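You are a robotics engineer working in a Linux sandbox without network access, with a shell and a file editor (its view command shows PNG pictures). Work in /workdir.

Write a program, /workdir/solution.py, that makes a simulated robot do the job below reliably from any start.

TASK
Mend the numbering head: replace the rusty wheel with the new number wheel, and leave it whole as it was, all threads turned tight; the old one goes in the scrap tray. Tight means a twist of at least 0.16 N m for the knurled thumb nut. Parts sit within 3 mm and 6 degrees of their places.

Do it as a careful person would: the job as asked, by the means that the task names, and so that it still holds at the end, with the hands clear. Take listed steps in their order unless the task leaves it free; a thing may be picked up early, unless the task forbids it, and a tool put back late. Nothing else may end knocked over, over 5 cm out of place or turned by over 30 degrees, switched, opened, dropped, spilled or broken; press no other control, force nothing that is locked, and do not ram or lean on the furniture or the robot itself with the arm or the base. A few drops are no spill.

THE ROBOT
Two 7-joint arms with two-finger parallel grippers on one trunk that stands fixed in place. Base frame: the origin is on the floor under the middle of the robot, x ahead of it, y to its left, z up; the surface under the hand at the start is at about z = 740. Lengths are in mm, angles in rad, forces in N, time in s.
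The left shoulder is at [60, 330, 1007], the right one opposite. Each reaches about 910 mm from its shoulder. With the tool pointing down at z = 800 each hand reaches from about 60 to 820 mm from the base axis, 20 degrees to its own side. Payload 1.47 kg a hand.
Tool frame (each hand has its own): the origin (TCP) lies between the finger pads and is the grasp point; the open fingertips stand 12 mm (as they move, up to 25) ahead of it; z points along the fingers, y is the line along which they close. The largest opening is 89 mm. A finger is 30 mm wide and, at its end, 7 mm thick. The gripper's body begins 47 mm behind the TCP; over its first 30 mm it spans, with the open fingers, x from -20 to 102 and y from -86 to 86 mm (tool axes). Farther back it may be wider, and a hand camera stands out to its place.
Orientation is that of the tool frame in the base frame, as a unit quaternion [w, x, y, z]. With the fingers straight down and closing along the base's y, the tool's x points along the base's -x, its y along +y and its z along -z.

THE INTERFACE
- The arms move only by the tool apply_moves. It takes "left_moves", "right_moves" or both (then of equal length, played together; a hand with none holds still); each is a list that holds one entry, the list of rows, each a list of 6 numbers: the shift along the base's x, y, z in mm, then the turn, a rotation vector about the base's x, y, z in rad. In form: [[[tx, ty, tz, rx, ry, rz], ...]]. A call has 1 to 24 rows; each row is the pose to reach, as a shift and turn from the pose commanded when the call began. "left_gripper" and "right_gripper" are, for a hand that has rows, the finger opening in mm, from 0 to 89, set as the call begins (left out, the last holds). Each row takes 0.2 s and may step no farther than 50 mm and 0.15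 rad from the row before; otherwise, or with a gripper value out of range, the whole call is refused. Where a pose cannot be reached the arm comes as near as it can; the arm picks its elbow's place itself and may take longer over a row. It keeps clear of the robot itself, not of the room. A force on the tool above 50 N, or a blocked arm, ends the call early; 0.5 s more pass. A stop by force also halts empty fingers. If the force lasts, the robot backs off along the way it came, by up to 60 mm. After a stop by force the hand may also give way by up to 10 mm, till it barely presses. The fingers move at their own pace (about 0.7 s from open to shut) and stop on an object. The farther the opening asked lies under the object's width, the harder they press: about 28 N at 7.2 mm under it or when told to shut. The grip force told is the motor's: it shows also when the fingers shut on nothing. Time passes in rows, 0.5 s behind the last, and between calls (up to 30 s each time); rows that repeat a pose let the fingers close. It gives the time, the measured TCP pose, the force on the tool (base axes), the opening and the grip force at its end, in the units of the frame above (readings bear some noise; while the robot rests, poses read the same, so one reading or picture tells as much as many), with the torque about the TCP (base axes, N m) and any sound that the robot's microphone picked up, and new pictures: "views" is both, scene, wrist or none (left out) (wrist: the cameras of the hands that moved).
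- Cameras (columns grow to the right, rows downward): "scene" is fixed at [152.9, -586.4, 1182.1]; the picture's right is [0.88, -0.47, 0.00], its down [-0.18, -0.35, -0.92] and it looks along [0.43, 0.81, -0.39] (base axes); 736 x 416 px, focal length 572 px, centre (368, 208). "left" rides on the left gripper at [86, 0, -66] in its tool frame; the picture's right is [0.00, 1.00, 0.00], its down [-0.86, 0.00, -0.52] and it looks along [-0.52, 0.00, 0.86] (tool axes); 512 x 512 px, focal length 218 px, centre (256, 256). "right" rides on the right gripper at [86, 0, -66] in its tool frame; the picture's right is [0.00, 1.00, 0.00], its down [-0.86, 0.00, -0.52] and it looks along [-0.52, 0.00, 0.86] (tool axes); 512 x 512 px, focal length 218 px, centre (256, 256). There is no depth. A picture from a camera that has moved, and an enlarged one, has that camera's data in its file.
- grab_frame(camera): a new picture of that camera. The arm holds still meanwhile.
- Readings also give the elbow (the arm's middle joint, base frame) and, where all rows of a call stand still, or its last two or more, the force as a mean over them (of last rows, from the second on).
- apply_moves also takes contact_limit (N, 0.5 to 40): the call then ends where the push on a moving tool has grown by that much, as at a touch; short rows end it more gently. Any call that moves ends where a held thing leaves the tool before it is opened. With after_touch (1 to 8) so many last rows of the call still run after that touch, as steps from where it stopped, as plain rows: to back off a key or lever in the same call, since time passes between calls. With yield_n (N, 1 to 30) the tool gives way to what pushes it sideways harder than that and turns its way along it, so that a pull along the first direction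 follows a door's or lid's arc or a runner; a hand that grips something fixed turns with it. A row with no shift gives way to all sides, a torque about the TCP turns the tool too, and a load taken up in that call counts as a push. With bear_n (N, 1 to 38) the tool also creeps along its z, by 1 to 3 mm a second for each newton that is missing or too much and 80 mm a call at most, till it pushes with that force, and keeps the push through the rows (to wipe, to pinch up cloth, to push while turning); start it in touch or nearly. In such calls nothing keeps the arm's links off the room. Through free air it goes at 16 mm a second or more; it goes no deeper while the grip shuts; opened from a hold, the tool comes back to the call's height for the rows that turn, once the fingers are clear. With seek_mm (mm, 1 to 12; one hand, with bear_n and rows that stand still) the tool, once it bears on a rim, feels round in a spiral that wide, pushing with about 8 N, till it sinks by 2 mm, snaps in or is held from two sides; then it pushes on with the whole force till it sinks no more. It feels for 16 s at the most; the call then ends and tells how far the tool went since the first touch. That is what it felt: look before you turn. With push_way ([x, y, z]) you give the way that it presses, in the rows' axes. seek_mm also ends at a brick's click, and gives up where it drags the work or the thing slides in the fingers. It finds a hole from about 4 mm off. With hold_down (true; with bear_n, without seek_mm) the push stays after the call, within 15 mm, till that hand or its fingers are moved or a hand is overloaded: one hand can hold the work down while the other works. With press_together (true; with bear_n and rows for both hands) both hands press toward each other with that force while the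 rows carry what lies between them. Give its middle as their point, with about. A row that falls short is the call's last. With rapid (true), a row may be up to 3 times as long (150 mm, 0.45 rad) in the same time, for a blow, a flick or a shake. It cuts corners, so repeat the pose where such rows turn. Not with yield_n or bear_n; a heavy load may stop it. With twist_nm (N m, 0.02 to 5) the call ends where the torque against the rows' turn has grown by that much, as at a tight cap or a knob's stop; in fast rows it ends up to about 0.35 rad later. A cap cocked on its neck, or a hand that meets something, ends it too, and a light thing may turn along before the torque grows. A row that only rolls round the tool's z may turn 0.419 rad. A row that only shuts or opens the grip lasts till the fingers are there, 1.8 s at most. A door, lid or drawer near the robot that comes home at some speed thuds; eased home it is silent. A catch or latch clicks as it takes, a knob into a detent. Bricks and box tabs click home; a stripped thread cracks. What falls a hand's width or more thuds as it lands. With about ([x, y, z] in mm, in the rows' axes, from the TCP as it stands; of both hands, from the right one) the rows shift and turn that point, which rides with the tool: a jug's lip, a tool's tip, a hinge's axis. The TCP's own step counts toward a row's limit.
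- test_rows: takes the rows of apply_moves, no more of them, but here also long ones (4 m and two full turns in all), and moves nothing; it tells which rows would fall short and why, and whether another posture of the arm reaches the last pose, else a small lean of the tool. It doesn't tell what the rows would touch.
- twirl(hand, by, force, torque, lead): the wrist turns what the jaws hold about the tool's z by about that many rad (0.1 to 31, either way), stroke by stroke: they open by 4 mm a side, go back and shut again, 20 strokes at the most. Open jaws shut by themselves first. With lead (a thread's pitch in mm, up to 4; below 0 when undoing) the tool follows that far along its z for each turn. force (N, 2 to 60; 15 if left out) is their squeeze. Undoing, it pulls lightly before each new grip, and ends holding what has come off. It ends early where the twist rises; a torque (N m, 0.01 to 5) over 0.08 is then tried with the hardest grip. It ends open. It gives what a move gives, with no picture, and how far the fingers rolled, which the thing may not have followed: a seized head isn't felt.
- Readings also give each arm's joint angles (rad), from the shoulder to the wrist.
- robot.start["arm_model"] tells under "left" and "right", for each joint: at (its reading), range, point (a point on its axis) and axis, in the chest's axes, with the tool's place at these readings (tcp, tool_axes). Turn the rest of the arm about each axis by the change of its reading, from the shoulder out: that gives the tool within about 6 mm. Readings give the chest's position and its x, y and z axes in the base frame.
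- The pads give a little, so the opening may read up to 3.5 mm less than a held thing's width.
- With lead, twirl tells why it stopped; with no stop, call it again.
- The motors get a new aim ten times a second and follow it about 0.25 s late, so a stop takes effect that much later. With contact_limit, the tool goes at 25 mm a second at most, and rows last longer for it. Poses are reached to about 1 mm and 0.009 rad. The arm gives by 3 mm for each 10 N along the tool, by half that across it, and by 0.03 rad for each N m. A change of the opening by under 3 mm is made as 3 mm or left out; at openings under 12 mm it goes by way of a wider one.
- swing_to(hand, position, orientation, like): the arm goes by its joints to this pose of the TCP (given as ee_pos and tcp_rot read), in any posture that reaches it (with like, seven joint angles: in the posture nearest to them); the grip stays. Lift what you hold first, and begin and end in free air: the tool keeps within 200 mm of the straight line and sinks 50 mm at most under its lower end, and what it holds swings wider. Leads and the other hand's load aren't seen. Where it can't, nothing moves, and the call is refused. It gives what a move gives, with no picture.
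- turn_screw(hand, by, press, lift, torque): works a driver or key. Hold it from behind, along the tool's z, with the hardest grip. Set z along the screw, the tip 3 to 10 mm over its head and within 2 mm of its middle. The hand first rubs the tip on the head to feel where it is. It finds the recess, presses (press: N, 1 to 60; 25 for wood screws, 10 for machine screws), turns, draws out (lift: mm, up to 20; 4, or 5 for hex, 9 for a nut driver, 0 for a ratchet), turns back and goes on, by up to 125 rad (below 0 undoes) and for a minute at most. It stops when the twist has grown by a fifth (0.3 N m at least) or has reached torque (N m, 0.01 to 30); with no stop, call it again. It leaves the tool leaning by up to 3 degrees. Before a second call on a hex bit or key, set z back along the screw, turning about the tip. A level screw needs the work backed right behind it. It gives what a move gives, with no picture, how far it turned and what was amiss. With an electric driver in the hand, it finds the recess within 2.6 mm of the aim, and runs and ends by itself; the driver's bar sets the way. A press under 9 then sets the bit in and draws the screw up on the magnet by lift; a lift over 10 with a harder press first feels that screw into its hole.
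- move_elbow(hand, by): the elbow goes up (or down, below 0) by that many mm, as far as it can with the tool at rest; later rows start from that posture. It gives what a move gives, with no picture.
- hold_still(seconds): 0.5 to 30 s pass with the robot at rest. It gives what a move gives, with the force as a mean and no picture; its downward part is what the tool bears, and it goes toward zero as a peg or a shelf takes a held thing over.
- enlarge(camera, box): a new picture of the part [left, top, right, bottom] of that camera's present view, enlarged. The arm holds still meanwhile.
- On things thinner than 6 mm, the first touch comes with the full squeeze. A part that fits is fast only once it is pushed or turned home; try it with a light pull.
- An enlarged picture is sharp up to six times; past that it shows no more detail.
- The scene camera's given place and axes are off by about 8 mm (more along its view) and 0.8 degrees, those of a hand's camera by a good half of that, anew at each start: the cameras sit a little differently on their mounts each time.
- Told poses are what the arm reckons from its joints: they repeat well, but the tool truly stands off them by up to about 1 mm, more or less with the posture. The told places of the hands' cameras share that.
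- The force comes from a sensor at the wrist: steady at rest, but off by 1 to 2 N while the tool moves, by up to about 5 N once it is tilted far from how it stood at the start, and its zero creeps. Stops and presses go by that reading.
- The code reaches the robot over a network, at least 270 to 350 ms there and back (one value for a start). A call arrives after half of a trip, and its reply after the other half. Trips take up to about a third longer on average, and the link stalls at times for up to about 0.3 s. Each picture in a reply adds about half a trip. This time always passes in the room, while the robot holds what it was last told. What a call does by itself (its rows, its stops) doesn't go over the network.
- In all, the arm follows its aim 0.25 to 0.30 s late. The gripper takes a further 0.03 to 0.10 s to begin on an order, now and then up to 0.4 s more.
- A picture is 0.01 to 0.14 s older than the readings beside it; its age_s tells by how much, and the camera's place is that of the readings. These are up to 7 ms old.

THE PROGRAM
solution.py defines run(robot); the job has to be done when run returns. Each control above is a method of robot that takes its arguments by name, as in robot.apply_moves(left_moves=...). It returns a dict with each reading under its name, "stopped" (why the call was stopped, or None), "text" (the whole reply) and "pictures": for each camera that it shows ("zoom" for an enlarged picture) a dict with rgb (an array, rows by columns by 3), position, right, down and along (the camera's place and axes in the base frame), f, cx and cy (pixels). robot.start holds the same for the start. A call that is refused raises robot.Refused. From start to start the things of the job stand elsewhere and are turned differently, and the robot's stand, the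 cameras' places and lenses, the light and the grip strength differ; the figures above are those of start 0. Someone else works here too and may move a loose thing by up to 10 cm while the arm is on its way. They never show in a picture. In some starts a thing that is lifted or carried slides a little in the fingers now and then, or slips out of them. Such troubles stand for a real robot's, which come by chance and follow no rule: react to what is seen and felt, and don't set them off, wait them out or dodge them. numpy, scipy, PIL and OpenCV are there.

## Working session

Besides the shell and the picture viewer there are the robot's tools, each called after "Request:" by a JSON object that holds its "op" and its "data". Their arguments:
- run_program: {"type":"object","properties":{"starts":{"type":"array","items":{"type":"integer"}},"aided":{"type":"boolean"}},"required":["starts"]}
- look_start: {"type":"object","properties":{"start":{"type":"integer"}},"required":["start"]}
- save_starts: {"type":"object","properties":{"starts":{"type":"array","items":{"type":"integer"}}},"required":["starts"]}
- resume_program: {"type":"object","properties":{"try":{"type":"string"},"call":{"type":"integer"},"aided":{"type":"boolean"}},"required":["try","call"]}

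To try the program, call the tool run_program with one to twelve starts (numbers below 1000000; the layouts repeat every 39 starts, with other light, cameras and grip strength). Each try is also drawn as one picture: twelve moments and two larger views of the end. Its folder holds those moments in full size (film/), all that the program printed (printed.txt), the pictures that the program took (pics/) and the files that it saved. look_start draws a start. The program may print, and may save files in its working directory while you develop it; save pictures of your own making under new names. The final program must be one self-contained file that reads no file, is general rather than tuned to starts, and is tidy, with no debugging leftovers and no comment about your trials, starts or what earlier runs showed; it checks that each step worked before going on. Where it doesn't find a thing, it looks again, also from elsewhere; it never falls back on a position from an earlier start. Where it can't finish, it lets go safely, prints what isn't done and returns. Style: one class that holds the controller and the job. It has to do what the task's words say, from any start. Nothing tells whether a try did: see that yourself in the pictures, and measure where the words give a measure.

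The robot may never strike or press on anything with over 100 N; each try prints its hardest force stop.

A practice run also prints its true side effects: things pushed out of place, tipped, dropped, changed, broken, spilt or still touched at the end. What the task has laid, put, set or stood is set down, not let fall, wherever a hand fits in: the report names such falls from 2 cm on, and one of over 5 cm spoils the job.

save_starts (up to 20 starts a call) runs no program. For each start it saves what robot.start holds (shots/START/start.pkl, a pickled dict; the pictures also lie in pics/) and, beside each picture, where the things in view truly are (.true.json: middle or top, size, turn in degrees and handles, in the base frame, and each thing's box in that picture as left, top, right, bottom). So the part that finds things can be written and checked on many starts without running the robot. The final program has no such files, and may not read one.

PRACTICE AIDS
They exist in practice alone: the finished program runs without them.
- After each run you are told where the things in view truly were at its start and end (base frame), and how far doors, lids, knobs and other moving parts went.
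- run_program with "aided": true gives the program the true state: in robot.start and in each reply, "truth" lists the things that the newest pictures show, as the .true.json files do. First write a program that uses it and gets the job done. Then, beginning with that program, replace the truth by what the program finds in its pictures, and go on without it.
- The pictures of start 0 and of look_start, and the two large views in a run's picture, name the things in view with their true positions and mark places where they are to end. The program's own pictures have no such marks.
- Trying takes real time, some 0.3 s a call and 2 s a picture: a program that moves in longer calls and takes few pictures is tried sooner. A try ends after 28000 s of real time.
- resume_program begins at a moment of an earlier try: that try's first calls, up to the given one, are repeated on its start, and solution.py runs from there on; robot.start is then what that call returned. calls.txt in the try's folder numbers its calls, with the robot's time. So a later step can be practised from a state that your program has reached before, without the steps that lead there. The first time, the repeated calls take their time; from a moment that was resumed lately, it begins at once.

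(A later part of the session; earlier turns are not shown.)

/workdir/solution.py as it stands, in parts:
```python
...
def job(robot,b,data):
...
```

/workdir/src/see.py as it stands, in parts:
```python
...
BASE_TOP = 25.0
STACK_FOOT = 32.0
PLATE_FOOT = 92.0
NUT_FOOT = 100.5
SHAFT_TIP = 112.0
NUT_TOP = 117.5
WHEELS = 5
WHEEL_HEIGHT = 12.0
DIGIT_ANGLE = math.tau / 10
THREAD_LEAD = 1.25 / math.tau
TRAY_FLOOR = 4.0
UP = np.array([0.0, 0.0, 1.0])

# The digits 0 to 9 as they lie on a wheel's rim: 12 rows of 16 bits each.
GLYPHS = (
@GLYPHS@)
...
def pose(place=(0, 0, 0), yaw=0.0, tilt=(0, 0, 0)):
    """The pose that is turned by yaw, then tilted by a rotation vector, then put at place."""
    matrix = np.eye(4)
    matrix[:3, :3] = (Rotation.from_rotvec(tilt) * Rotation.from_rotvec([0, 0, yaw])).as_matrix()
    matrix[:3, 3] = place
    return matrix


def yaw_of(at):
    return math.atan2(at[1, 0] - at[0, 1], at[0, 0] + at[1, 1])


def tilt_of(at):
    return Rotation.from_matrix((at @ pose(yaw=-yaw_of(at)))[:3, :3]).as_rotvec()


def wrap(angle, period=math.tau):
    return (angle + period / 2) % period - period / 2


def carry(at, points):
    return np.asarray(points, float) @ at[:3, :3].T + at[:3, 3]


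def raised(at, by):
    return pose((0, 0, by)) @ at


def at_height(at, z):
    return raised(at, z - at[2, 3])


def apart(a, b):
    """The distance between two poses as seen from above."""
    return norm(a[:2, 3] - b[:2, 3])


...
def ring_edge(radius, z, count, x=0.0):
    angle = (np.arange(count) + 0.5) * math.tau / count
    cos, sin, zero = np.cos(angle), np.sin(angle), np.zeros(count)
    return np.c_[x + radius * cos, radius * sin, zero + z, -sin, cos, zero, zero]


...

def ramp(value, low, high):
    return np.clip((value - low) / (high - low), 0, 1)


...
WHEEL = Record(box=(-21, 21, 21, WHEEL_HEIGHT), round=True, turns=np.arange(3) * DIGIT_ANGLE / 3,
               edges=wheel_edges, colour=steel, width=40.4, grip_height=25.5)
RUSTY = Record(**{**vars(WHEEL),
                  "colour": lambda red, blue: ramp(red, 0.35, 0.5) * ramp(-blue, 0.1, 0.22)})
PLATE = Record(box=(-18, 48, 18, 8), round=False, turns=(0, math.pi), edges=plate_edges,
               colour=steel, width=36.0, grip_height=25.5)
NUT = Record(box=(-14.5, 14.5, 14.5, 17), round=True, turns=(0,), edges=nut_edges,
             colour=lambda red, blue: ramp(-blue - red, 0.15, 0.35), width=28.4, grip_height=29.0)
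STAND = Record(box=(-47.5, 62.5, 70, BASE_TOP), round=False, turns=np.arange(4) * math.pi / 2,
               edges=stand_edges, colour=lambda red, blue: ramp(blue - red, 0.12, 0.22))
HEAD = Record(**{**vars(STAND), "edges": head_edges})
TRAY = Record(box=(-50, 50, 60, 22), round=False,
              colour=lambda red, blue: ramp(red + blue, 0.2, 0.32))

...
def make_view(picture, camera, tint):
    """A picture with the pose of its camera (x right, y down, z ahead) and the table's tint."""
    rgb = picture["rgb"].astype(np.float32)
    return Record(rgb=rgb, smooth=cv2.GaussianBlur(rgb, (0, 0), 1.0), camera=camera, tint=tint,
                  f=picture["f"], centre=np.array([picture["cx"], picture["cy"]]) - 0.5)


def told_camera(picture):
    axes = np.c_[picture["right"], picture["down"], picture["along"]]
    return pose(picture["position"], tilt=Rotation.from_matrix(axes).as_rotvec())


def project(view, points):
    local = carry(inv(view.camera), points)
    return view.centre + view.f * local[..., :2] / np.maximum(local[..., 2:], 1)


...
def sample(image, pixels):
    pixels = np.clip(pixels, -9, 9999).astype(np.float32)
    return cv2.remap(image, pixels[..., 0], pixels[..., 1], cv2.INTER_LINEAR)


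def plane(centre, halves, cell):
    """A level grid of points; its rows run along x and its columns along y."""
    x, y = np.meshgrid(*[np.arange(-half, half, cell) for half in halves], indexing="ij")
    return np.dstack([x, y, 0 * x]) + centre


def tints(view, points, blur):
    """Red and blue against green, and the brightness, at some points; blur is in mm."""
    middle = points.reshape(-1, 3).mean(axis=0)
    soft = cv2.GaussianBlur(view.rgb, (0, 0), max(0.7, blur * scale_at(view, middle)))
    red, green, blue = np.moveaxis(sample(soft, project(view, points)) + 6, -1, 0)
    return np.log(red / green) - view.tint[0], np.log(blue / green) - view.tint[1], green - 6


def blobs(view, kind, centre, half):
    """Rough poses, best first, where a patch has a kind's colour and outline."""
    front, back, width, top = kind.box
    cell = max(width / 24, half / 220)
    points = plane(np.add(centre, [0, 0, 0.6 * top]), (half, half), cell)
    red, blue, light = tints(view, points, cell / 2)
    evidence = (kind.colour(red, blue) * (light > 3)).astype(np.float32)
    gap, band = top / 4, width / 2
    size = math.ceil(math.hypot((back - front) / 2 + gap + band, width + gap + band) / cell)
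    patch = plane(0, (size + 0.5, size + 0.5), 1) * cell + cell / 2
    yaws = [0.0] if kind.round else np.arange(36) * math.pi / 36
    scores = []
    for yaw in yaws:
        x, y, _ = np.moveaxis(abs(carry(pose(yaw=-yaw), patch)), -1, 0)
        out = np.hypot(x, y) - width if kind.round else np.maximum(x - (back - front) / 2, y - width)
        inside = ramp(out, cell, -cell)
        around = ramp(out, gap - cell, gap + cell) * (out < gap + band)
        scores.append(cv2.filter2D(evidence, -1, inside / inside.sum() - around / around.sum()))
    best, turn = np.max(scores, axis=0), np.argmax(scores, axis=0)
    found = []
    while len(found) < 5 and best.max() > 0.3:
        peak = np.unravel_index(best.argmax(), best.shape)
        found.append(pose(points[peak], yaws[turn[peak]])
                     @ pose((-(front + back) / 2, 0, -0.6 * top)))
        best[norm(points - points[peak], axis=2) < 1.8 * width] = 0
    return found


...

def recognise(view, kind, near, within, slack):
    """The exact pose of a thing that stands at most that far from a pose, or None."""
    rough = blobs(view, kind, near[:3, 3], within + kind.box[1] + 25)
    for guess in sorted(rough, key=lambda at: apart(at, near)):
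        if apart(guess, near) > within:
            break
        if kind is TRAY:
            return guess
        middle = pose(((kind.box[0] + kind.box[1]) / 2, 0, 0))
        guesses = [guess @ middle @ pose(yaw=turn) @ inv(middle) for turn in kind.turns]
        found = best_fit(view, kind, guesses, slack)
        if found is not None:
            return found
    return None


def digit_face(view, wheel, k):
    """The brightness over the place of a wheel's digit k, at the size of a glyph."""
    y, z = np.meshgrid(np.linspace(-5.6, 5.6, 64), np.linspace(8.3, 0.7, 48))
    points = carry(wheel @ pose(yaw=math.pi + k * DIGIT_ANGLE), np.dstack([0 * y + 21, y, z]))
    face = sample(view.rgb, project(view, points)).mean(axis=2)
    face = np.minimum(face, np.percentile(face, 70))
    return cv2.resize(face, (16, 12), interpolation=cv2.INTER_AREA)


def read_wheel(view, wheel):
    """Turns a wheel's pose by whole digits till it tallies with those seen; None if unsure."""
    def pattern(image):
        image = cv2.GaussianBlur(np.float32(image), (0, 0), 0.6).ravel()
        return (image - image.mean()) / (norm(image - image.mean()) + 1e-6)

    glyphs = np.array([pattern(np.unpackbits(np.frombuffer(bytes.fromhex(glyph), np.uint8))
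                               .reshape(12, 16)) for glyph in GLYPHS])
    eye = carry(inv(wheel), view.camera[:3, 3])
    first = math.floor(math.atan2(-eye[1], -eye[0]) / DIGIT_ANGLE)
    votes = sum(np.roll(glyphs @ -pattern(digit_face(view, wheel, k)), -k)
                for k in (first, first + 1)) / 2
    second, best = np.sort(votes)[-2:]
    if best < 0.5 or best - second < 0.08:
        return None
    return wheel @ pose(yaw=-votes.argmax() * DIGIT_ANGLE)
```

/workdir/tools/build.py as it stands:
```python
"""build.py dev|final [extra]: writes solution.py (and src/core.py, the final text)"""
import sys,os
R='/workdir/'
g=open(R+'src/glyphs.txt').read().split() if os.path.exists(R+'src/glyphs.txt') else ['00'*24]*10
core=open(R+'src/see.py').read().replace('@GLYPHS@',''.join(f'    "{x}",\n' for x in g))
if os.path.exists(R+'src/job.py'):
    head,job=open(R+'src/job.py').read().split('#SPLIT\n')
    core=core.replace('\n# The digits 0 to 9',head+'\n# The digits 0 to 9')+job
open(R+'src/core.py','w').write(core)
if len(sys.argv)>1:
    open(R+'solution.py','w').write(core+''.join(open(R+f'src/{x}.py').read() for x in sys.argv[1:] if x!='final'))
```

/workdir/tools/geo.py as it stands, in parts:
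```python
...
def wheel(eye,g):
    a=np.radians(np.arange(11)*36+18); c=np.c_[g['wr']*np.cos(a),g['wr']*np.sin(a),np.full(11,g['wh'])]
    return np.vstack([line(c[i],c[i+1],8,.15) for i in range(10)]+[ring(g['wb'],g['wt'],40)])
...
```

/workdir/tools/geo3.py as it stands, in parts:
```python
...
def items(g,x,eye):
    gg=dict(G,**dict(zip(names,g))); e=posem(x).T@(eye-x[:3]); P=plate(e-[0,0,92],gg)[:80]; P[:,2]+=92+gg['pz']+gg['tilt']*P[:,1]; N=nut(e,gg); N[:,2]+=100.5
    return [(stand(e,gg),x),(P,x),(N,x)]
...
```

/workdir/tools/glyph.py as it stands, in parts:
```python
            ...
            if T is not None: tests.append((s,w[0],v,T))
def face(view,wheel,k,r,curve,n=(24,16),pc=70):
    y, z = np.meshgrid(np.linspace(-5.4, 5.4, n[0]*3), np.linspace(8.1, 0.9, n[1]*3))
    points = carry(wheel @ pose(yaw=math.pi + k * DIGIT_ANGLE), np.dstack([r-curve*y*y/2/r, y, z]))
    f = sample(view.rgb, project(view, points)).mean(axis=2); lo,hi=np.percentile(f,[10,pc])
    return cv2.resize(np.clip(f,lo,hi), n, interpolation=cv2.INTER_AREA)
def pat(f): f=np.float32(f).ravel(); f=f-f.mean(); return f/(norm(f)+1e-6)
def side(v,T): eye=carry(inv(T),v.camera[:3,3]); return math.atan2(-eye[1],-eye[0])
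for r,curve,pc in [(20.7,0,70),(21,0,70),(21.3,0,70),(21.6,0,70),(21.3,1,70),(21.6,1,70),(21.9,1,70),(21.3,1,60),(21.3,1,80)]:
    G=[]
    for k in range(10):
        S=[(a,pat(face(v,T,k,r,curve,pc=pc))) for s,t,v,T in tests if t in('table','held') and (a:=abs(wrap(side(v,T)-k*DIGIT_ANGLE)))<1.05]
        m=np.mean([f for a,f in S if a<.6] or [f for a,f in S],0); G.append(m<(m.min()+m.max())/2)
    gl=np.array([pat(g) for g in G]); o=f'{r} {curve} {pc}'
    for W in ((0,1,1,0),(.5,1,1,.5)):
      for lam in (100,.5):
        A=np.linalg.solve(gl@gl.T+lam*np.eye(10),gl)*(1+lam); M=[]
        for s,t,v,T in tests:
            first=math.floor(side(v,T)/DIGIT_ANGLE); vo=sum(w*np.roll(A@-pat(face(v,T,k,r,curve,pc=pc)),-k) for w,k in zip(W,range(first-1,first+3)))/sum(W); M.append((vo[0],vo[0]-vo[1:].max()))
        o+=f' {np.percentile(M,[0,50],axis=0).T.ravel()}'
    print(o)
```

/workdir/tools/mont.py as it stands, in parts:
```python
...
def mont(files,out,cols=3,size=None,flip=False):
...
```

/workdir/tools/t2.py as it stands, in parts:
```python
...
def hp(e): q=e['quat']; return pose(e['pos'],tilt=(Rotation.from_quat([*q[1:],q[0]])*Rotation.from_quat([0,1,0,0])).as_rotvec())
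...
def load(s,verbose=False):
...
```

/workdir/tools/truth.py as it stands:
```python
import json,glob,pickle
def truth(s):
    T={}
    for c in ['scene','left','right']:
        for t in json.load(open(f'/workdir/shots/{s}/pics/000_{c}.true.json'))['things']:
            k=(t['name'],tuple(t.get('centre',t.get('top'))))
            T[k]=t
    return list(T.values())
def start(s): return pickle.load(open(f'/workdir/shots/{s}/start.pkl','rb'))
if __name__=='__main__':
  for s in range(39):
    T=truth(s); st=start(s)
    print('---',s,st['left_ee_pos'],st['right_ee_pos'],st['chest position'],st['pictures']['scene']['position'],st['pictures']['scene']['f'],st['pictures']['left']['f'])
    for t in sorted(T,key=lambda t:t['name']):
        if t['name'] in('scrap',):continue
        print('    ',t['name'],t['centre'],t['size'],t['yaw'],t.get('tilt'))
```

```bash
cd /workdir && python3 - <<'EOF'
s=open('src/see.py').read()
a=s.index("def digit_face")
s=s[:a]+'''def digit_face(view, wheel, k):
    """The darkness over the place of a wheel's digit k, at the size of a glyph."""
    angle, z = np.meshgrid(np.linspace(-0.255, 0.255, 60) + k * DIGIT_ANGLE,
                           np.linspace(8.1, 0.9, 48))
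    points = carry(wheel, np.dstack([-21.4 * np.cos(angle), -21.4 * np.sin(angle), z]))
    face = sample(view.rgb, project(view, points)).mean(axis=2)
    face = np.clip(face, *np.percentile(face, [10, 60]))
    return -cv2.resize(face, (20, 16), interpolation=cv2.INTER_AREA)


def pattern(image):
    values = np.ravel(image) - np.mean(image)
    return values / (norm(values) + 1e-6)


def read_wheel(view, wheel):
    """Turns a wheel's pose by whole digits till it tallies with those seen; None if unsure."""
    glyphs = np.array([pattern(np.unpackbits(np.frombuffer(bytes.fromhex(glyph), np.uint8)))
                       for glyph in GLYPHS])
    eye = carry(inv(wheel), view.camera[:3, 3])
    first = math.floor(math.atan2(-eye[1], -eye[0]) / DIGIT_ANGLE)
    votes = sum(np.roll(glyphs @ pattern(digit_face(view, wheel, k)), -k)
                for k in (first, first + 1)) / 2
    second, best = np.sort(votes)[-2:]
    if best < 0.5 or best - second < 0.05:
        return None
    return wheel @ pose(yaw=-votes.argmax() * DIGIT_ANGLE)
'''
s=s.replace("12 rows of 16 bits each","16 rows of 20 bits each")
open('src/see.py','w').write(s)
s=open('tools/glyph.py').read()
s=s[:s.index("def face(")]+'''
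def side(v,T): eye=carry(inv(T),v.camera[:3,3]); return math.atan2(-eye[1],-eye[0])
S=[(t,side(v,T),[pattern(digit_face(v,T,k)) for k in range(10)]) for s,t,v,T in tests]
for f in glob.glob('data/faces*.pkl'): S+=pickle.load(open(f,'rb'))
G=[];ims=[];b=[]
for k in range(10):
    L=[(a,F[k]) for t,sd,F in S if t in('table','held') and (a:=abs(wrap(sd-k*DIGIT_ANGLE)))<1.05]
    L=[f for a,f in L if a<.6] or [f for a,f in L]; m=np.mean(L,0).reshape(16,20); m=(m-m.min())/(m.max()-m.min()); g=m>.5; print(len(L),end=' ')
    G.append(g); up=lambda a:cv2.resize(np.uint8(255-a*255),None,fx=5,fy=5,interpolation=0); ims.append(up(m)); b.append(up(g))
mont([np.dstack([np.pad(i,3,constant_values=128)]*3) for i in ims+b],'view/a.png',10)
open('src/glyphs.txt','w').write('\\n'.join(np.packbits(g).tobytes().hex() for g in G))
A=np.array([pattern(g) for g in G]); M={}
for t,sd,F in S:
    f=math.floor(sd/DIGIT_ANGLE); vo=sum(np.roll(A@F[k%10],-k) for k in (f,f+1))/2; M.setdefault(t,[]).append((vo[0],vo[0]-vo[1:].max()))
for t,m in M.items(): print(t,len(m),np.percentile(m,[0,10,50],axis=0).T.ravel())
'''
open('tools/glyph.py','w').write(s)
EOF
python3 tools/build.py; python3 tools/glyph.py; python3 tools/build.py
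cat > /tmp/a.py <<'EOF'
import sys; sys.path[:0]=['tools','src']
from t2 import *
from truth import *
for s in (0,3,6,11,28):
    D,V,H=load(s); o=''
    for i,T in((13,raised(H,68)),(14,raised(hp(D[14]),-25.5))):
        r,b,l=tints(V(i),carry(T,ring_edge(17,9,20)[None,:,:3]),1); o+=f' {np.percentile(r,[10,50,90])} {np.percentile(b,[10,50,90])}'
    a,z=np.meshgrid(np.linspace(-.5,.5,9),np.linspace(3,8,4)); print(s,o,np.array([RUSTY.colour(*tints(V(6),carry(H,np.dstack([-21*np.cos(a),21*np.sin(a),z+32+12*k])),.5)[:2]).mean() for k in range(5)]))
    p=D[1]['pic']; v=make_view(p,told_camera(p),(0,0)); r,b,l=tints(v,plane([480,100,740],(120,250),8),2); v.tint=np.median(r),np.median(b)
    t=[t for t in D[1]['truth'] if t['name']=='scrap tray']
    if t: r,b,l=tints(v,plane(t[0]['centre'],(40,40),4),1.5); print('   tray',np.percentile(r,[5,50,95]),np.percentile(b,[5,50,95]))
EOF
python3 /tmp/a.py
```

```text
15 3 6 3 3 3 1 1 1 12 on 11 [0.56 0.61 0.64 0.11 0.12 0.15]
held 11 [0.87 0.88 0.91 0.17 0.17 0.18]
far 10 [0.77 0.78 0.81 0.09 0.1  0.14]
table 8 [0.9  0.91 0.92 0.16 0.17 0.24]
0  [0.43 0.57 0.59] [-0.29 -0.27 -0.15] [0.49 0.51 0.53] [-0.22 -0.21 -0.18] [0.   0.   0.   0.42 0.  ]
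   tray [0.38 0.43 0.49] [-0.    0.01  0.02]
3  [0.42 0.57 0.59] [-0.3  -0.28 -0.16] [0.48 0.52 0.54] [-0.23 -0.21 -0.19] [0.  0.  0.  0.7 0. ]
   tray [0.39 0.43 0.47] [-0.    0.01  0.02]
6  [0.42 0.59 0.6 ] [-0.29 -0.27 -0.13] [0.47 0.52 0.54] [-0.23 -0.21 -0.15] [0.   0.   0.   0.65 0.  ]
   tray [0.44 0.5  0.57] [-0.01  0.01  0.02]
11  [0.41 0.59 0.61] [-0.29 -0.26 -0.12] [0.47 0.52 0.58] [-0.24 -0.18 -0.13] [0.   0.   0.   0.38 0.  ]
   tray [0.47 0.57 0.67] [-0.02  0.    0.02]
28  [0.42 0.57 0.59] [-0.29 -0.27 -0.15] [0.47 0.52 0.54] [-0.23 -0.21 -0.17] [0.   0.   0.   0.67 0.  ]
   tray [0.41 0.47 0.6 ] [-0.01  0.01  0.02]
```

```bash
cd /workdir && python3 - <<'EOF'
s=open('src/see.py').read()
s=s.replace("ramp(red, 0.35, 0.5) * ramp(-blue, 0.1, 0.22)","ramp(red, 0.25, 0.4) * ramp(blue, -0.07, -0.15)")
s=s.replace("ramp(red + blue, 0.2, 0.32)","ramp(red, 0.2, 0.32) * ramp(blue, -0.18, -0.1)")
s=s.replace("def recognise(view, kind, near, within, slack):","def recognise(view, kind, near, within, slack, enough=0.6):").replace("found = best_fit(view, kind, guesses, slack)\n","found = best_fit(view, kind, guesses, slack, enough)\n")
s=s.replace('''def apart(a, b):''','''def level(at, z):
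    return pose((at[0, 3], at[1, 3], z), yaw_of(at))


def row_between(a, b):
    """The shift and the turn, in base axes, that lead from one pose to another."""
    return np.r_[b[:3, 3] - a[:3, 3], Rotation.from_matrix(b[:3, :3] @ a[:3, :3].T).as_rotvec()]


def after_row(at, row):
    return pose(at[:3, 3] + row[:3], tilt=row[3:]) @ pose(-at[:3, 3]) @ at


def apart(a, b):''')
s=s.replace('''def ramp(value''','''def outside(box, points, is_round=False):
    """How far points lie outside a box's outline, seen from above; below 0 within it."""
    front, back, half, _ = box
    x, y = abs(points[..., 0] - (front + back) / 2), abs(points[..., 1])
    return np.hypot(x, y) - half if is_round else np.maximum(x - (back - front) / 2, y - half)


def hand_points(opening):
    """Points on the underside of a hand: its fingers, its body and its camera."""
    fingers = [(x, side * (opening / 2 + share * (7 + 0.48 * rise)), rise - 24)
               for x in (-12, 0, 12) for side in (-1, 1) for share in (0, 1)
               for rise in (0, 10, 20, 35, 50)]
    body = [(x, y, 47) for x in (-30, -10, 10, 30) for y in range(-80, 81, 20)]
    camera = [(x, y, 47) for x in (-102, -80, -55) for y in range(-45, 46, 18)]
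    return np.array(fingers + body + camera, float)


def ramp(value''')
s=s.replace('''        x, y, _ = np.moveaxis(abs(carry(pose(yaw=-yaw), patch)), -1, 0)
        out = np.hypot(x, y) - width if kind.round else np.maximum(x - (back - front) / 2, y - width)
''','''        out = outside(kind.box, carry(pose(middle, -yaw), patch), kind.round)
''').replace('''        found.append(pose(points[peak], yaws[turn[peak]])
                     @ pose((-(front + back) / 2, 0, -0.6 * top)))
''','''        found.append(pose(points[peak], yaws[turn[peak]]) @ pose(-middle))
''').replace('''    points = plane(np.add(centre, [0, 0, 0.6 * top]), (half, half), cell)
''','''    middle = np.array([(front + back) / 2, 0, 0.6 * top])
    points = plane(centre + middle * UP, (half, half), cell)
''')
open('src/see.py','w').write(s)
EOF
cat > src/job.py <<'EOF'

# The robot.
ARM_LENGTH = 649.0      # from the shoulder to the wrist's middle, stretched out
WRIST_OFFSET = 76.0     # from the wrist's middle to the hand's axis
HAND_LENGTH = 247.0     # along that axis to the TCP
FINGERTIP = 24.9        # how far the shut fingertips stand below the TCP
GIVE = np.array([0.15, 0.15, 0.3])  # mm for each N on the tool
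TOOL_DOWN = Rotation.from_rotvec([0, math.pi, 0])
TRAVEL_HEIGHT = 165.0   # of the TCP above the table: a held part clears the head
ROLL_STEP = 0.4
STROKE = 14 * ROLL_STEP

# The twist that the nut is given, in N m, and the least reading that counts as tight.
TWIST_AIM = 0.26
TWIST_TIGHT = 0.2

# How far a guess may be off: sideways, in height, in tilt and in yaw.
ROUGH = (10, 10, 0.02, 0.2)
ON_TABLE = (4, 1.5, 0.03, 0.2)
IN_HAND = (3, 3, 0.08, 0.1)
ON_SHAFT = (1, 2, 0.02, 0.2)
UNMOVED = (3, 0.7, 0.003, 0.03)
#SPLIT


# ---------------------------------------------------------------- the controller and the job

class Mender:
    """Takes the head apart down to the rusty wheel and builds it up again with the new one.

    A step that has to be done again raises InterruptedError; RuntimeError ends the job.
    """

    def __init__(self, robot):
        self.robot = robot
        self.reading = robot.start
        self.table = 740.0
        self.hands = [self.make_hand("left", 1), self.make_hand("right", -1)]
        self.worker = None
        self.head = self.make_thing("numbering head", HEAD)
        self.tray = self.make_thing("scrap tray", TRAY)
        self.new = self.make_thing("new wheel", WHEEL)
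        self.things = [self.head, self.tray, self.new]
        self.cell = 4.0
        self.ground = plane([600, 0, self.table], (480, 900), self.cell)
        self.bare = None
        self.thread = 0.0
        self.to_do = ["take the head apart", "put the rusty wheel in the scrap tray",
                      "fit the new wheel", "put the head together and tighten the nut"]

    def make_hand(self, name, side):
        """aim: the commanded pose; mount: the camera on the hand, as told; fix: its error."""
        start = self.robot.start
        shoulder = np.add(start["chest position"], start["arm_model"][name]["point"][0])
        hand = Record(name=name, side=side, shoulder=shoulder, fix=np.eye(4), tint=(0, 0),
                      lens=start["pictures"][name], trust=5, part=None, grip=None)
        hand.aim = self.where(hand)
        hand.mount = inv(hand.aim) @ told_camera(hand.lens)
        return hand

    @staticmethod
    def make_thing(name, kind, seat=None):
        """seat: its foot's height in the head; oriented: whether its front is known."""
        return Record(name=name, kind=kind, seat=seat, pose=None, on_shaft=seat is not None,
                      oriented=seat is not None)

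    # ------------------------------------------------------------ readings

    def where(self, hand):
        w, x, y, z = self.reading[hand.name + "_tcp_rot"]
        turn = Rotation.from_quat([x, y, z, w]) * TOOL_DOWN
        return pose(self.reading[hand.name + "_ee_pos"], tilt=turn.as_rotvec())

    def force(self, hand):
        return np.array(self.reading[hand.name + "_contact_force"])

    def twist(self, hand):
        return self.reading[hand.name + "_moment"][2]

    def opening(self, hand):
        return self.reading[hand.name + "_opening"]

    def other(self, hand):
        return self.hands[hand is self.hands[0]]

    def height(self, thing):
        return thing.pose[2, 3] - self.table

    # ------------------------------------------------------------ what an arm can do

    @staticmethod
    def spare(hand, at):
        """How much farther the arm could stretch at a pose."""
        x, y, z = carry(inv(at), hand.shoulder)
        return ARM_LENGTH - math.hypot(math.hypot(x, y) - WRIST_OFFSET, z - HAND_LENGTH)

    @staticmethod
    def bearing(hand, at):
        return math.atan2(at[1, 3] - hand.shoulder[1], at[0, 3] - hand.shoulder[0])

    def wrist(self, hand, at):
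        """About what the last joint reads at a pose; it ends where the camera faces the arm."""
        return wrap(hand.side * (yaw_of(at) - self.bearing(hand, at)) + math.pi)

    def with_wrist(self, hand, at, angle):
        return pose(at[:3, 3], self.bearing(hand, at) + hand.side * (angle + math.pi))

    def within_reach(self, hand, at):
        for _ in range(400):
            if self.spare(hand, at) >= 5:
                break
            at = pose(carry(pose(yaw=self.bearing(hand, at)), [-2, 0, 0])) @ at
        return at

    def wrist_turn(self, hand, goal):
        """The turn about z that leads to a pose without passing the last joint's end."""
        joint = self.reading[hand.name + "_joint angles"][6]
        now = joint + wrap(self.wrist(hand, hand.aim) - joint)
        then = now + wrap(self.wrist(hand, goal) - now)
        if abs(then) > math.pi + 0.1:
            then = wrap(then)
        return hand.side * (then - now) + self.bearing(hand, goal) - self.bearing(hand, hand.aim)

    def strain(self, hand, at):
        """A cost for a pose: nothing where it is easy, infinite where it is out of reach."""
        spare = self.spare(hand, at)
        if spare < 8 or hand.side * at[1, 3] < -230:
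            return math.inf
        at_end = ramp(abs(self.wrist(hand, at)), 2.85, 3.05)
        return 4 * ramp(spare, 50, 8) + at_end * (2 + 12 * ramp(spare, 70, 30))

    # ------------------------------------------------------------ moving

    def play(self, hand, rows, opening=None, **options):
        """Runs rows, and keeps track of the aim and the held part; False if they ended early."""
        rows = np.array(rows, float)
        options[hand.name + "_moves"] = [rows.tolist()]
        if opening is not None:
            options[hand.name + "_gripper"] = float(opening)
        self.reading = self.robot.apply_moves(**options)
        stopped = self.reading["stopped"] or ""
        short = "out of reach" in self.reading["text"]
        unloaded = pose(-GIVE * self.force(hand)) @ self.where(hand)
        if "on the row's line" in stopped:
            gone = row_between(hand.aim, unloaded)[:3] @ rows[-1, :3] / norm(rows[-1, :3]) ** 2
            hand.aim, hand.trust = after_row(hand.aim, gone * rows[-1]), min(hand.trust, 3)
        elif stopped or short:
            hand.aim, hand.trust = unloaded, 1
        elif "bear_n" in options:
            hand.aim, hand.trust = at_height(after_row(hand.aim, rows[-1]), unloaded[2, 3]), 2
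        else:
            hand.aim, hand.trust = after_row(hand.aim, rows[-1]), min(hand.trust + 1, 10)
            hand.aim = after_row(hand.aim, row_between(hand.aim, unloaded) / hand.trust)
        if hand.part:
            part = hand.part
            part.pose = self.where(hand) @ hand.grip
            if "left the tool" in stopped or self.opening(hand) < part.kind.width - 6:
                hand.part = None
                part.on_shaft = apart(part.pose, self.head.pose) < 40
                raise InterruptedError(f"the {part.name} slipped from the fingers")
        return not stopped and not short

    def go(self, hand, goal, turn=None, step=48.0, **options):
        """Moves in a straight line; False if that ended early."""
        start = hand.aim
        if turn is None:
            turn = wrap(yaw_of(goal) - yaw_of(start))
        shift, lean = goal[:3, 3] - start[:3, 3], tilt_of(goal) - tilt_of(start)
        count = math.ceil(max(norm(shift) / step, (abs(turn) + norm(lean)) / 0.14, 1))
        way = [pose(start[:3, 3] + share * shift, yaw_of(start) + share * turn,
                    tilt_of(start) + share * lean) for share in np.arange(1, count + 1) / count]
        return all(self.play(hand, [row_between(hand.aim, at) for at in way[k:k + 20]], **options)
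                   for k in range(0, count, 20))

    def wait(self, hand, opening=None, rows=1):
        self.play(hand, np.zeros((rows, 6)), opening)

    def rise(self, hand):
        """Goes up to the travel height: first straight, then toward the arm if it has to."""
        top = at_height(hand.aim, self.table + TRAVEL_HEIGHT)
        if hand.aim[2, 3] < top[2, 3] - 5:
            if self.spare(hand, top) < 5:
                self.go(hand, raised(hand.aim, min(35, top[2, 3] - hand.aim[2, 3])), step=25)
            self.go(hand, self.within_reach(hand, top), step=25)

    def cross(self, hand, goal, opening=None):
        """Goes to a pose, or as near over it as the travel height and the reach allow."""
        self.rise(hand)
        goal = self.within_reach(hand, at_height(goal, max(goal[2, 3], self.table + TRAVEL_HEIGHT)))
        for _ in range(3):
            if self.go(hand, goal, self.wrist_turn(hand, goal), opening=opening):
                return
        if apart(self.where(hand), goal) > 30:
            raise RuntimeError(f"the {hand.name} arm can't get through")

    def rest(self, hand):
        aside = pose((330, hand.side * 430, self.table + 360))
        if apart(hand.aim, aside) > 30:
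            self.cross(hand, self.with_wrist(hand, aside, math.copysign(2.6, self.wrist(hand, hand.aim))))

    def travel(self, hand, goal, opening=None):
        self.rest(self.other(hand))
        self.cross(hand, goal, opening)

    def lower(self, hand, goal, limit=8.0):
        """Goes to a pose and stops at a touch; gives how far above the pose the hand stayed."""
        for _ in range(2):
            arrived = self.go(hand, goal, contact_limit=limit)
            left = self.where(hand)[2, 3] - goal[2, 3]
            if arrived or left < 6:
                break
        return left

    def let_go(self, hand, opening):
        part, hand.part = hand.part, None
        self.wait(hand, opening)
        if self.opening(hand) < part.kind.width + 3:
            self.wait(hand, opening + 4, rows=4)

    # ------------------------------------------------------------ looking

    def look(self, hand, point=None, radius=None):
        """A view from a hand's camera: all of it, or enlarged round a point."""
        if point is None:
            picture = self.robot.grab_frame(camera=hand.name)["pictures"][hand.name]
        else:
            size = len(hand.lens["rgb"])
            local = carry(inv(self.where(hand) @ hand.mount @ hand.fix), point)
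            scale = hand.lens["f"] / max(local[2], 1)
            half = int(np.clip(scale * radius, size / 12, size / 2))
            u, v = np.clip(size / 2 + scale * local[:2], half, size - half).astype(int).tolist()
            box = [u - half, v - half, u + half, v + half]
            picture = self.robot.enlarge(camera=hand.name, box=box)["pictures"]["zoom"]
        return make_view(picture, told_camera(picture) @ hand.fix, hand.tint)

    def look_at(self, hand, kind, at, margin):
        front, back, half, top = kind.box
        return self.look(hand, carry(at, [(front + back) / 2, 0, top / 2]),
                         max(half, (back - front) / 2) + margin)

    def ground_under(self, at):
        """The level that a part rests on at a place: the base, the tray's floor or the table."""
        for thing, top in ((self.head, BASE_TOP), (self.tray, TRAY_FLOOR)):
            if thing.pose is not None and outside(thing.kind.box, (inv(thing.pose) @ at)[:3, 3]) < 0:
                return self.table + top
        return self.table

    def note(self, thing, found):
        """Takes over where a thing was seen; a wheel that has moved may show any digit."""
        if thing.kind.round and thing.pose is not None:
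            turned = yaw_of(found) - yaw_of(thing.pose)
            found = found @ pose(yaw=wrap(turned, DIGIT_ANGLE) - turned)
            if apart(found, thing.pose) > 6 or abs(wrap(turned, DIGIT_ANGLE)) > 0.15:
                thing.oriented = thing.kind is not WHEEL
        thing.pose = found

    def read(self, part, view):
        turned = read_wheel(view, part.pose) if part.kind is WHEEL else None
        if turned is not None:
            part.pose, part.oriented = turned, True

    def sight(self, hand, thing):
        """Looks for a thing from where the hand is; True if it was found."""
        wide, kind = self.look(hand), thing.kind
        eye = wide.camera[:3, 3]
        rough = blobs(wide, kind, level(hand.aim, self.table)[:3, 3], 1.5 * (eye[2] - self.table))
        if thing.pose is not None:
            rough.sort(key=lambda at: apart(at, thing.pose))
        twins = [other.pose for other in self.things
                 if other is not thing and other.kind is kind and not other.on_shaft]
        for guess in rough:
            if any(apart(guess, twin) < 25 for twin in twins):
                continue
            z = self.table
            if thing is not self.head and thing is not self.tray:
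                ray = (eye - guess[:3, 3]) / (eye[2] - self.table)
                z = self.ground_under(pose(ray * BASE_TOP) @ guess)
                guess = pose(ray * (z - self.table)) @ guess
            view = self.look_at(hand, kind, guess, 75 if kind.box[2] > 50 else 35)
            found = recognise(view, kind, guess, 35, ROUGH)
            if found is not None and abs(found[2, 3] - z) < 22:
                self.note(thing, level(found, z))
                return True
        return False

    def search(self, thing, hand):
        """Looks for a thing from here, then from higher up, then from all over the table."""
        if self.sight(hand, thing):
            return
        lookouts = [(each, self.with_wrist(each, pose((x, each.side * y, self.table + 300)), angle))
                    for each in (hand, self.other(hand))
                    for x, y, angle in ((560, 120, -2.6), (620, 380, -2.7), (420, 0, -2.4),
                                        (430, 520, -2.7), (520, 200, -1.2))]
        if thing.pose is not None:
            above = self.within_reach(hand, level(thing.pose, self.table + 260))
            lookouts[:0] = [(hand, self.with_wrist(hand, above, angle)) for angle in (-2.7, -1.4)]
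        for each, at in lookouts:
            self.travel(each, at, None if each.part else 89)
            if self.sight(each, thing):
                return
        raise RuntimeError(f"the {thing.name} is nowhere to be seen")

    def see_head(self, hand):
        """Takes the head's exact pose anew, from above it."""
        view = self.look(hand, carry(self.head.pose, 50 * UP), 90)
        found = best_fit(view, STAND, [self.head.pose], UNMOVED)
        if found is None:
            self.search(self.head, hand)
            raise InterruptedError("the head has been moved")
        self.head.pose = level(found @ pose(NUT_FOOT * UP), self.table)

    def see_on_shaft(self, part):
        """Looks at the head from its front, and finds whether and how a part sits on the shaft."""
        hand = self.worker
        fronts = [self.head.pose @ pose(TRAVEL_HEIGHT * UP, turn * DIGIT_ANGLE)
                  for turn in (-0.5, 0, 0.5)]
        self.travel(hand, min(fronts, key=lambda at: abs(self.wrist_turn(hand, at))), 56)
        self.see_head(hand)
        seat = raised(self.head.pose, part.seat)
        view = self.look_at(hand, part.kind, raised(seat, 8), 25)
        turns = part.kind.turns if part.kind.round else [0]
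        guesses = [raised(seat, lift) @ pose(yaw=turn) for turn in turns
                   for lift in np.arange(0, SHAFT_TIP + 2 - part.seat, 4)]
        found = best_fit(view, part.kind, guesses, ON_SHAFT)
        part.on_shaft = found is not None and found[2, 3] > seat[2, 3] - 4 and apart(found, seat) < 6
        if part.on_shaft:
            self.note(part, found)
            self.read(part, view)
        return part.on_shaft

    def see_held(self, hand):
        """Measures how the held part lies in the fingers; False if it isn't seen there."""
        part = hand.part
        view = self.look_at(hand, part.kind, part.pose, 16)
        turns = part.kind.turns if part.kind.round else [0]
        guesses = [raised(part.pose, -slid) @ pose(yaw=turn) for turn in turns for slid in (0, 4)]
        found = best_fit(view, part.kind, guesses, IN_HAND, 0.5)
        if found is not None:
            self.note(part, found)
            self.read(part, view)
            hand.grip = inv(self.where(hand)) @ part.pose
        return found is not None

    # ------------------------------------------------------------ getting to know the work place

    def survey(self):
        """Finds the things of the job, and maps where the table is bare."""
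        views = []
        for hand in sorted(self.hands, key=lambda hand: hand.side * hand.aim[1, 3]):
            self.cross(hand, pose((520, hand.side * 210, self.table + 340)), 89)
        for hand in self.hands:
            view = self.look(hand)
            red, blue, _ = tints(view, plane([520, hand.side * 100, self.table], (130, 250), 8), 2)
            hand.tint = view.tint = np.add(hand.tint, [np.median(red), np.median(blue)])
            views.append(view)
        missing = [thing for thing in self.things
                   if not any(self.sight(hand, thing) for hand in self.hands)]
        for thing in missing:
            self.search(thing, self.hands[0])
        bare = np.zeros(self.ground.shape[:2], bool)
        for view in views:
            red, blue, light = tints(view, self.ground, 2)
            bare |= (np.hypot(red, blue) < 0.05) & (light > 45)
            eye = view.camera[:3, 3]
            rays = (eye - self.ground) / (eye[2] - self.table)
            for at, box, is_round in self.solids():
                for z in np.linspace(0, box[3], 5):
                    bare |= outside(box, carry(inv(at), self.ground + z * rays), is_round) < 18
        self.bare = cv2.morphologyEx(bare.astype(np.uint8), cv2.MORPH_CLOSE, np.ones((5, 5))) > 0

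    def choose_worker(self):
        """The hand that works on the head: it has to reach it, and better the rest too."""
        def cost(hand):
            beyond = sum(self.spare(hand, raised(thing.pose, 25)) < 10
                         for thing in (self.tray, self.new))
            return self.strain(hand, raised(self.head.pose, SHAFT_TIP)) + 3 * beyond, \
                -self.spare(hand, self.head.pose)

        self.worker = min(self.hands, key=cost)

    def picture_head(self, hand, at):
        """Goes to a pose and sees the head; gives the told camera and the head as seen by it."""
        self.travel(hand, at, 89)
        view = self.look(hand, carry(self.head.pose, 60 * UP), 95)
        found = recognise(view, HEAD, self.head.pose, 45, ROUGH, 0.7)
        return None if found is None else Record(hand=hand, camera=view.camera, head=found)

    def calibrate(self):
        """Finds how the cameras truly sit: the head stands level, and stays put as a hand turns."""
        for attempt in range(4):
            self.choose_worker()
            hand, helper = self.worker, self.other(self.worker)
            above = raised(self.head.pose, TRAVEL_HEIGHT + 15 * attempt)
            afar = self.within_reach(helper, raised(above, 50))
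            shots = [self.picture_head(helper, self.with_wrist(helper, afar, -2.85))]
            inward = -hand.side * math.copysign(1, self.wrist(hand, above))
            shots += [self.picture_head(hand, above @ pose(yaw=inward * turn))
                      for turn in (0, 1.1, 2.2)]
            front, shots = shots[1], [shot for shot in shots if shot]
            if front and sum(shot.hand is hand for shot in shots) > 1 and self.reconcile(shots):
                self.head.pose = pose(self.head.pose[:3, 3], yaw_of(front.head))
                self.head.kind = STAND
                return
            self.search(self.head, hand)
        raise RuntimeError("the pictures of the head don't agree")

    def reconcile(self, shots):
        """Solves for the cameras' errors and the head's place; False if the shots disagree."""
        turns, equations, values = {}, [], []
        for shot in shots:
            axes = shot.camera[:3, :3]
            turn = turns.setdefault(shot.hand.name, pose(tilt=-tilt_of(shot.head) @ axes))
            nut = carry(shot.camera @ turn @ inv(shot.camera) @ shot.head, NUT_TOP * UP)
            equations.append(np.hstack([-axes * (hand is shot.hand) for hand in self.hands]
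                                       + [np.eye(3, 2)]))
            values.append(nut - (self.table + NUT_TOP) * UP)
        equations, values = np.vstack(equations), np.concatenate(values)
        answer = np.linalg.lstsq(equations, values, rcond=None)[0]
        if abs(equations @ answer - values).max() > 1.5 or abs(answer[:6]).max() > 30:
            return False
        for hand, shift in zip(self.hands, (answer[:3], answer[3:6])):
            hand.fix = pose(shift) @ turns.get(hand.name, np.eye(4))
        self.head.pose = pose((*answer[6:], self.table))
        return True

    def feel_height(self):
        """Touches the nut's top with shut fingers, which tells the height of all else."""
        hand = self.worker
        touch = pose(carry(self.head.pose, (NUT_TOP + FINGERTIP) * UP), yaw_of(hand.aim))
        self.travel(hand, touch, 0)
        self.wait(hand, rows=4)
        for _ in range(3):
            self.go(hand, raised(touch, -15), contact_limit=5)
            self.go(hand, raised(hand.aim, -1.5))
            if self.force(hand)[2] > 2.5:
                error = self.where(hand)[2, 3] - touch[2, 3]
                self.table += error
                for thing in self.things:
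                    thing.pose = raised(thing.pose, error)
                for each in self.hands:
                    each.fix = pose(error * each.mount[2, :3]) @ each.fix
                self.rise(hand)
                return
        raise RuntimeError("the nut can't be felt where it is seen")

    def list_parts(self):
        """The parts that have to come off, from the nut down to the rusty wheel."""
        hand = self.worker
        angle, z = np.meshgrid(np.linspace(-0.5, 0.5, 9), np.linspace(3, 8, 4))
        rim = np.dstack([-21 * np.cos(angle), 21 * np.sin(angle), z])
        seats = STACK_FOOT + WHEEL_HEIGHT * np.arange(WHEELS)[::-1]
        for back in (0, 30, 60):
            self.travel(hand, self.head.pose @ pose((-back, 0, 0)), 56)
            view = self.look(hand, carry(self.head.pose, 65 * UP), 55)
            rust = [RUSTY.colour(*tints(view, carry(self.head.pose, rim + seat * UP), 0.5)[:2]).mean()
                    for seat in seats]
            if max(rust) > 0.15:
                break
        else:
            raise RuntimeError("no rusty wheel is to be seen in the head")
        rusty = int(np.argmax(rust))
        self.new.seat = seats[rusty]
        parts = [self.make_thing("thumb nut", NUT, NUT_FOOT),
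                 self.make_thing("end plate", PLATE, PLATE_FOOT),
                 *(self.make_thing("number wheel", WHEEL, seat) for seat in seats[:rusty]),
                 self.make_thing("rusty wheel", RUSTY, seats[rusty])]
        for part in parts:
            part.pose = raised(self.head.pose, part.seat)
        self.things += parts
        return parts

    # ------------------------------------------------------------ room to work in

    def solids(self, but=None):
        """What stands on the table, as (pose, box, whether it is round)."""
        return [(self.head.pose, (-24, 48, 24, NUT_TOP), False)] + [
            (thing.pose, thing.kind.box, thing.kind.round) for thing in self.things
            if thing is not but and not thing.on_shaft]

    def heights(self, but):
        """A map of how high things stand; what isn't known as bare table counts as tall."""
        heights = np.where(self.bare, 0, 400).astype(np.float32)
        for at, box, is_round in self.solids(but):
            covered = outside(box, carry(inv(at), self.ground), is_round) < 0
            if box is TRAY.box:
                covered &= outside(box, carry(inv(at), self.ground)) > -5
            heights = np.maximum(heights, covered * np.float32(at[2, 3] - self.table + box[3]))
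        return heights

    def best_pose(self, part, choices):
        """Of some (hand, pose, cost), the hand and pose that cost least, counting what is near."""
        heights = self.heights(part)
        maps = [(weight, cv2.dilate(heights, cv2.getStructuringElement(cv2.MORPH_ELLIPSE, (k, k))))
                for weight, k in ((5, 3), (0.5, 9))]
        points = hand_points(part.kind.width + 15)

        def cost(choice):
            hand, at, extra = choice
            placed = carry(at, points)
            cells = np.rint((placed[:, :2] - self.ground[0, 0, :2]) / self.cell).astype(int)
            row, column = np.clip(cells, 0, np.array(heights.shape) - 1).T
            clearance = np.maximum(placed[:, 2] - self.table - 3, 1)
            crowding = sum(weight * (tall[row, column] > clearance).sum() for weight, tall in maps)
            return extra + crowding + self.strain(hand, at) + 0.4 * abs(self.wrist_turn(hand, at))

        best = min(choices, key=cost)
        return best[0], best[1], cost(best)

    def free_spot(self, part, hands, avoid):
        """A place on the bare table, near the head, where these hands can get at a part."""
        def distance_to(mask):
            return cv2.distanceTransform(np.uint8(~mask), cv2.DIST_L2, 5) * self.cell

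        def away(point):
            return norm(self.ground[..., :2] - point[:2], axis=2)

        heights = self.heights(part)
        lacks = [125 - distance_to(heights > 60), 4 * (80 - distance_to(heights > 0)),
                 380 - self.ground[..., 0]]
        lacks += [4 * (70 - away(at[:3, 3])) for at in avoid]
        for hand in hands:
            lacks += [3 * (away(hand.shoulder) - 610), 340 - away(hand.shoulder),
                      3 * (-130 - hand.side * self.ground[..., 1])]
        lacks += [0.2 * (220 - away(twin.pose[:3, 3])) for twin in self.things
                  if twin is not part and twin.kind is part.kind and not twin.on_shaft]
        cost = np.maximum(lacks, 0).sum(axis=0) + 0.1 * away(self.head.pose[:3, 3])
        return level(pose(self.ground[np.unravel_index(cost.argmin(), cost.shape)]), self.table)

    # ------------------------------------------------------------ taking and setting down

    @staticmethod
    def grasps(part, leans=(0,)):
        """The hand poses that hold a part by two parallel faces."""
        if part.kind is PLATE:
            holds = product((15, 6), (0, math.pi))
        else:
            holds = product([0], (np.arange(10) + 0.5) * DIGIT_ANGLE)
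        return [level(part.pose, part.pose[2, 3]) @ pose((x, 0, 4 + 8 * abs(lean)), yaw)
                @ pose(tilt=(0, lean, 0)) @ pose((part.kind.grip_height - 4) * UP)
                for (x, yaw), lean in product(holds, leans)]

    @staticmethod
    def fits_head(part, grip):
        """Whether a part held like this can go on the shaft, with the fingers clear of the post."""
        square = part.kind is NUT or abs(yaw_of(grip)) < 0.6 * DIGIT_ANGLE
        return square and norm(tilt_of(grip)) < 0.06 and abs(grip[0, 3]) < part.kind.box[1] / 2

    def choose_grasp(self, part, wanted):
        """A hand and a grasp for a loose part; one that needs a second grasp later costs more."""
        choices = []
        for hand, at in product(self.hands, self.grasps(part, (0, -0.2, 0.2, -0.4, 0.4, -0.6))):
            grip, lean = inv(at) @ part.pose, norm(tilt_of(at))
            any_turn = part.kind is RUSTY or not part.oriented
            direct = hand is wanted and lean < 0.1 and (any_turn or self.fits_head(part, grip))
            off_middle = part.kind is PLATE and apart(at, part.pose) < 10
            choices.append((hand, at, 10 * (not direct) + 40 * lean + 3 * off_middle))
        hand, at, cost = self.best_pose(part, choices)
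        if cost == math.inf:
            raise RuntimeError(f"the {part.name} is out of reach")
        return hand, at

    def grip(self, hand, part, grasp):
        """Goes down over a part, shuts the fingers and checks that they hold it."""
        if self.lower(hand, grasp) > 2.5:
            raise InterruptedError(f"the fingers met something over the {part.name}")
        self.wait(hand, 0)
        if self.opening(hand) > part.kind.width + 3:
            self.wait(hand, rows=3)
        if abs(self.opening(hand) - part.kind.width) > 3.5:
            self.wait(hand, part.kind.width + 15)
            raise InterruptedError(f"the fingers missed the {part.name}")
        self.hold(hand, part)

    def hold(self, hand, part):
        hand.part, hand.grip = part, inv(self.where(hand)) @ part.pose
        hand.grip[1, 3] = 0

    def pick_up(self, part, wanted):
        """Takes a loose part, after a last look from just above it."""
        opening = part.kind.width + 15
        part.pose = level(part.pose, self.ground_under(part.pose))
        hand, grasp = self.choose_grasp(part, wanted)
        self.travel(hand, level(grasp, grasp[2, 3]), 70)
        self.search(part, hand)
        for _ in range(5):
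            hand, grasp = self.choose_grasp(part, wanted)
            hover = raised(grasp, 20)
            off = row_between(hand.aim, hover)
            if norm(off[:3]) < 8 and norm(off[3:]) < 0.15:
                self.go(hand, hover)
                self.grip(hand, part, grasp)
                self.rise(hand)
                return hand
            self.travel(hand, hover, opening)
            if self.lower(hand, hover, 10) > 5:
                raise InterruptedError(f"the hand met something on its way to the {part.name}")
            view = self.look_at(hand, part.kind, part.pose, 14)
            found = recognise(view, part.kind, part.pose, 15, ON_TABLE, 0.72)
            if found is None:
                raise InterruptedError(f"the {part.name} is no longer where it was seen")
            self.note(part, found)
            self.read(part, view)
            part.pose = level(part.pose, self.ground_under(found))
        raise InterruptedError(f"no grasp suits the {part.name}")

    def draw_off(self, hand):
        """Lifts the held part off the shaft, giving way where it binds."""
        part = hand.part
        for _ in range(4):
            if self.go(hand, raised(hand.aim, max(SHAFT_TIP + 5 - self.height(part), 1)),
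                       contact_limit=12):
                part.on_shaft = False
                self.rise(hand)
                return
            self.go(hand, pose(GIVE * self.force(hand)) @ hand.aim)
        self.let_go(hand, part.kind.width + 15)
        raise InterruptedError(f"the {part.name} sticks on the shaft")

    def take(self, part, wanted):
        """Gets a part into a hand, from wherever it is."""
        for hand in self.hands:
            if hand.part is part:
                return hand
        if not (part.on_shaft and self.see_on_shaft(part)):
            return self.pick_up(part, wanted)
        hand = self.worker
        if part.kind is NUT:
            self.unscrew(hand, part)
        else:
            clear = [at for at in self.grasps(part)
                     if abs(yaw_of(inv(self.head.pose) @ at)) < 0.6 * DIGIT_ANGLE]
            grasp = min(clear, key=lambda at: self.strain(hand, raised(at, 20))
                        + 0.4 * abs(self.wrist_turn(hand, at)) - 0.2 * apart(at, part.pose))
            self.travel(hand, grasp, part.kind.width + 15)
            self.go(hand, at_height(grasp, self.table + SHAFT_TIP + 28))
            self.grip(hand, part, grasp)
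        self.draw_off(hand)
        return hand

    def set_down(self, hand, at):
        """Lowers the held part, from a hand pose, till it stands; False if it met something."""
        part = hand.part
        self.travel(hand, at)
        self.go(hand, raised(at, 32), step=30)
        if not 1 < self.lower(hand, raised(at, -6), 6) < 11:
            self.rise(hand)
            return False
        self.let_go(hand, part.kind.width + 12)
        part.pose = level(part.pose, self.ground_under(part.pose))
        self.rise(hand)
        return True

    def park(self, hand, wanted=None):
        """Sets the held part on a free spot that the hand which needs it next reaches too."""
        part, tried = hand.part, []
        for _ in range(3):
            self.see_held(hand)
            spot = self.free_spot(part, (hand, wanted or self.worker), tried)
            turned = self.with_wrist(hand, spot, np.clip(self.wrist(hand, hand.aim), -2.6, 2.6))
            if self.set_down(hand, turned @ pose(yaw=yaw_of(hand.grip)) @ inv(hand.grip)):
                return True
            tried.append(spot)
        raise RuntimeError(f"there is no room for the {part.name}")

    def tray_pose(self, part, hands):
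        """A hand and a pose that set a wheel in the tray, and the cost of that."""
        places = [self.tray.pose @ pose((x, y, TRAY_FLOOR + part.kind.grip_height), yaw)
                  for x, y in product((-20, -10, 0, 10, 20), (-12, 0, 12))
                  for yaw in np.arange(12) * math.tau / 12]
        return self.best_pose(part, [
            (hand, at @ pose(tilt=(0, lean, 0)),
             10 * (hand is not self.worker) + 0.1 * apart(at, self.tray.pose) - 60 * lean)
            for hand, at, lean in product(hands, places, (0, -0.2, -0.4))])

    def in_tray(self, part):
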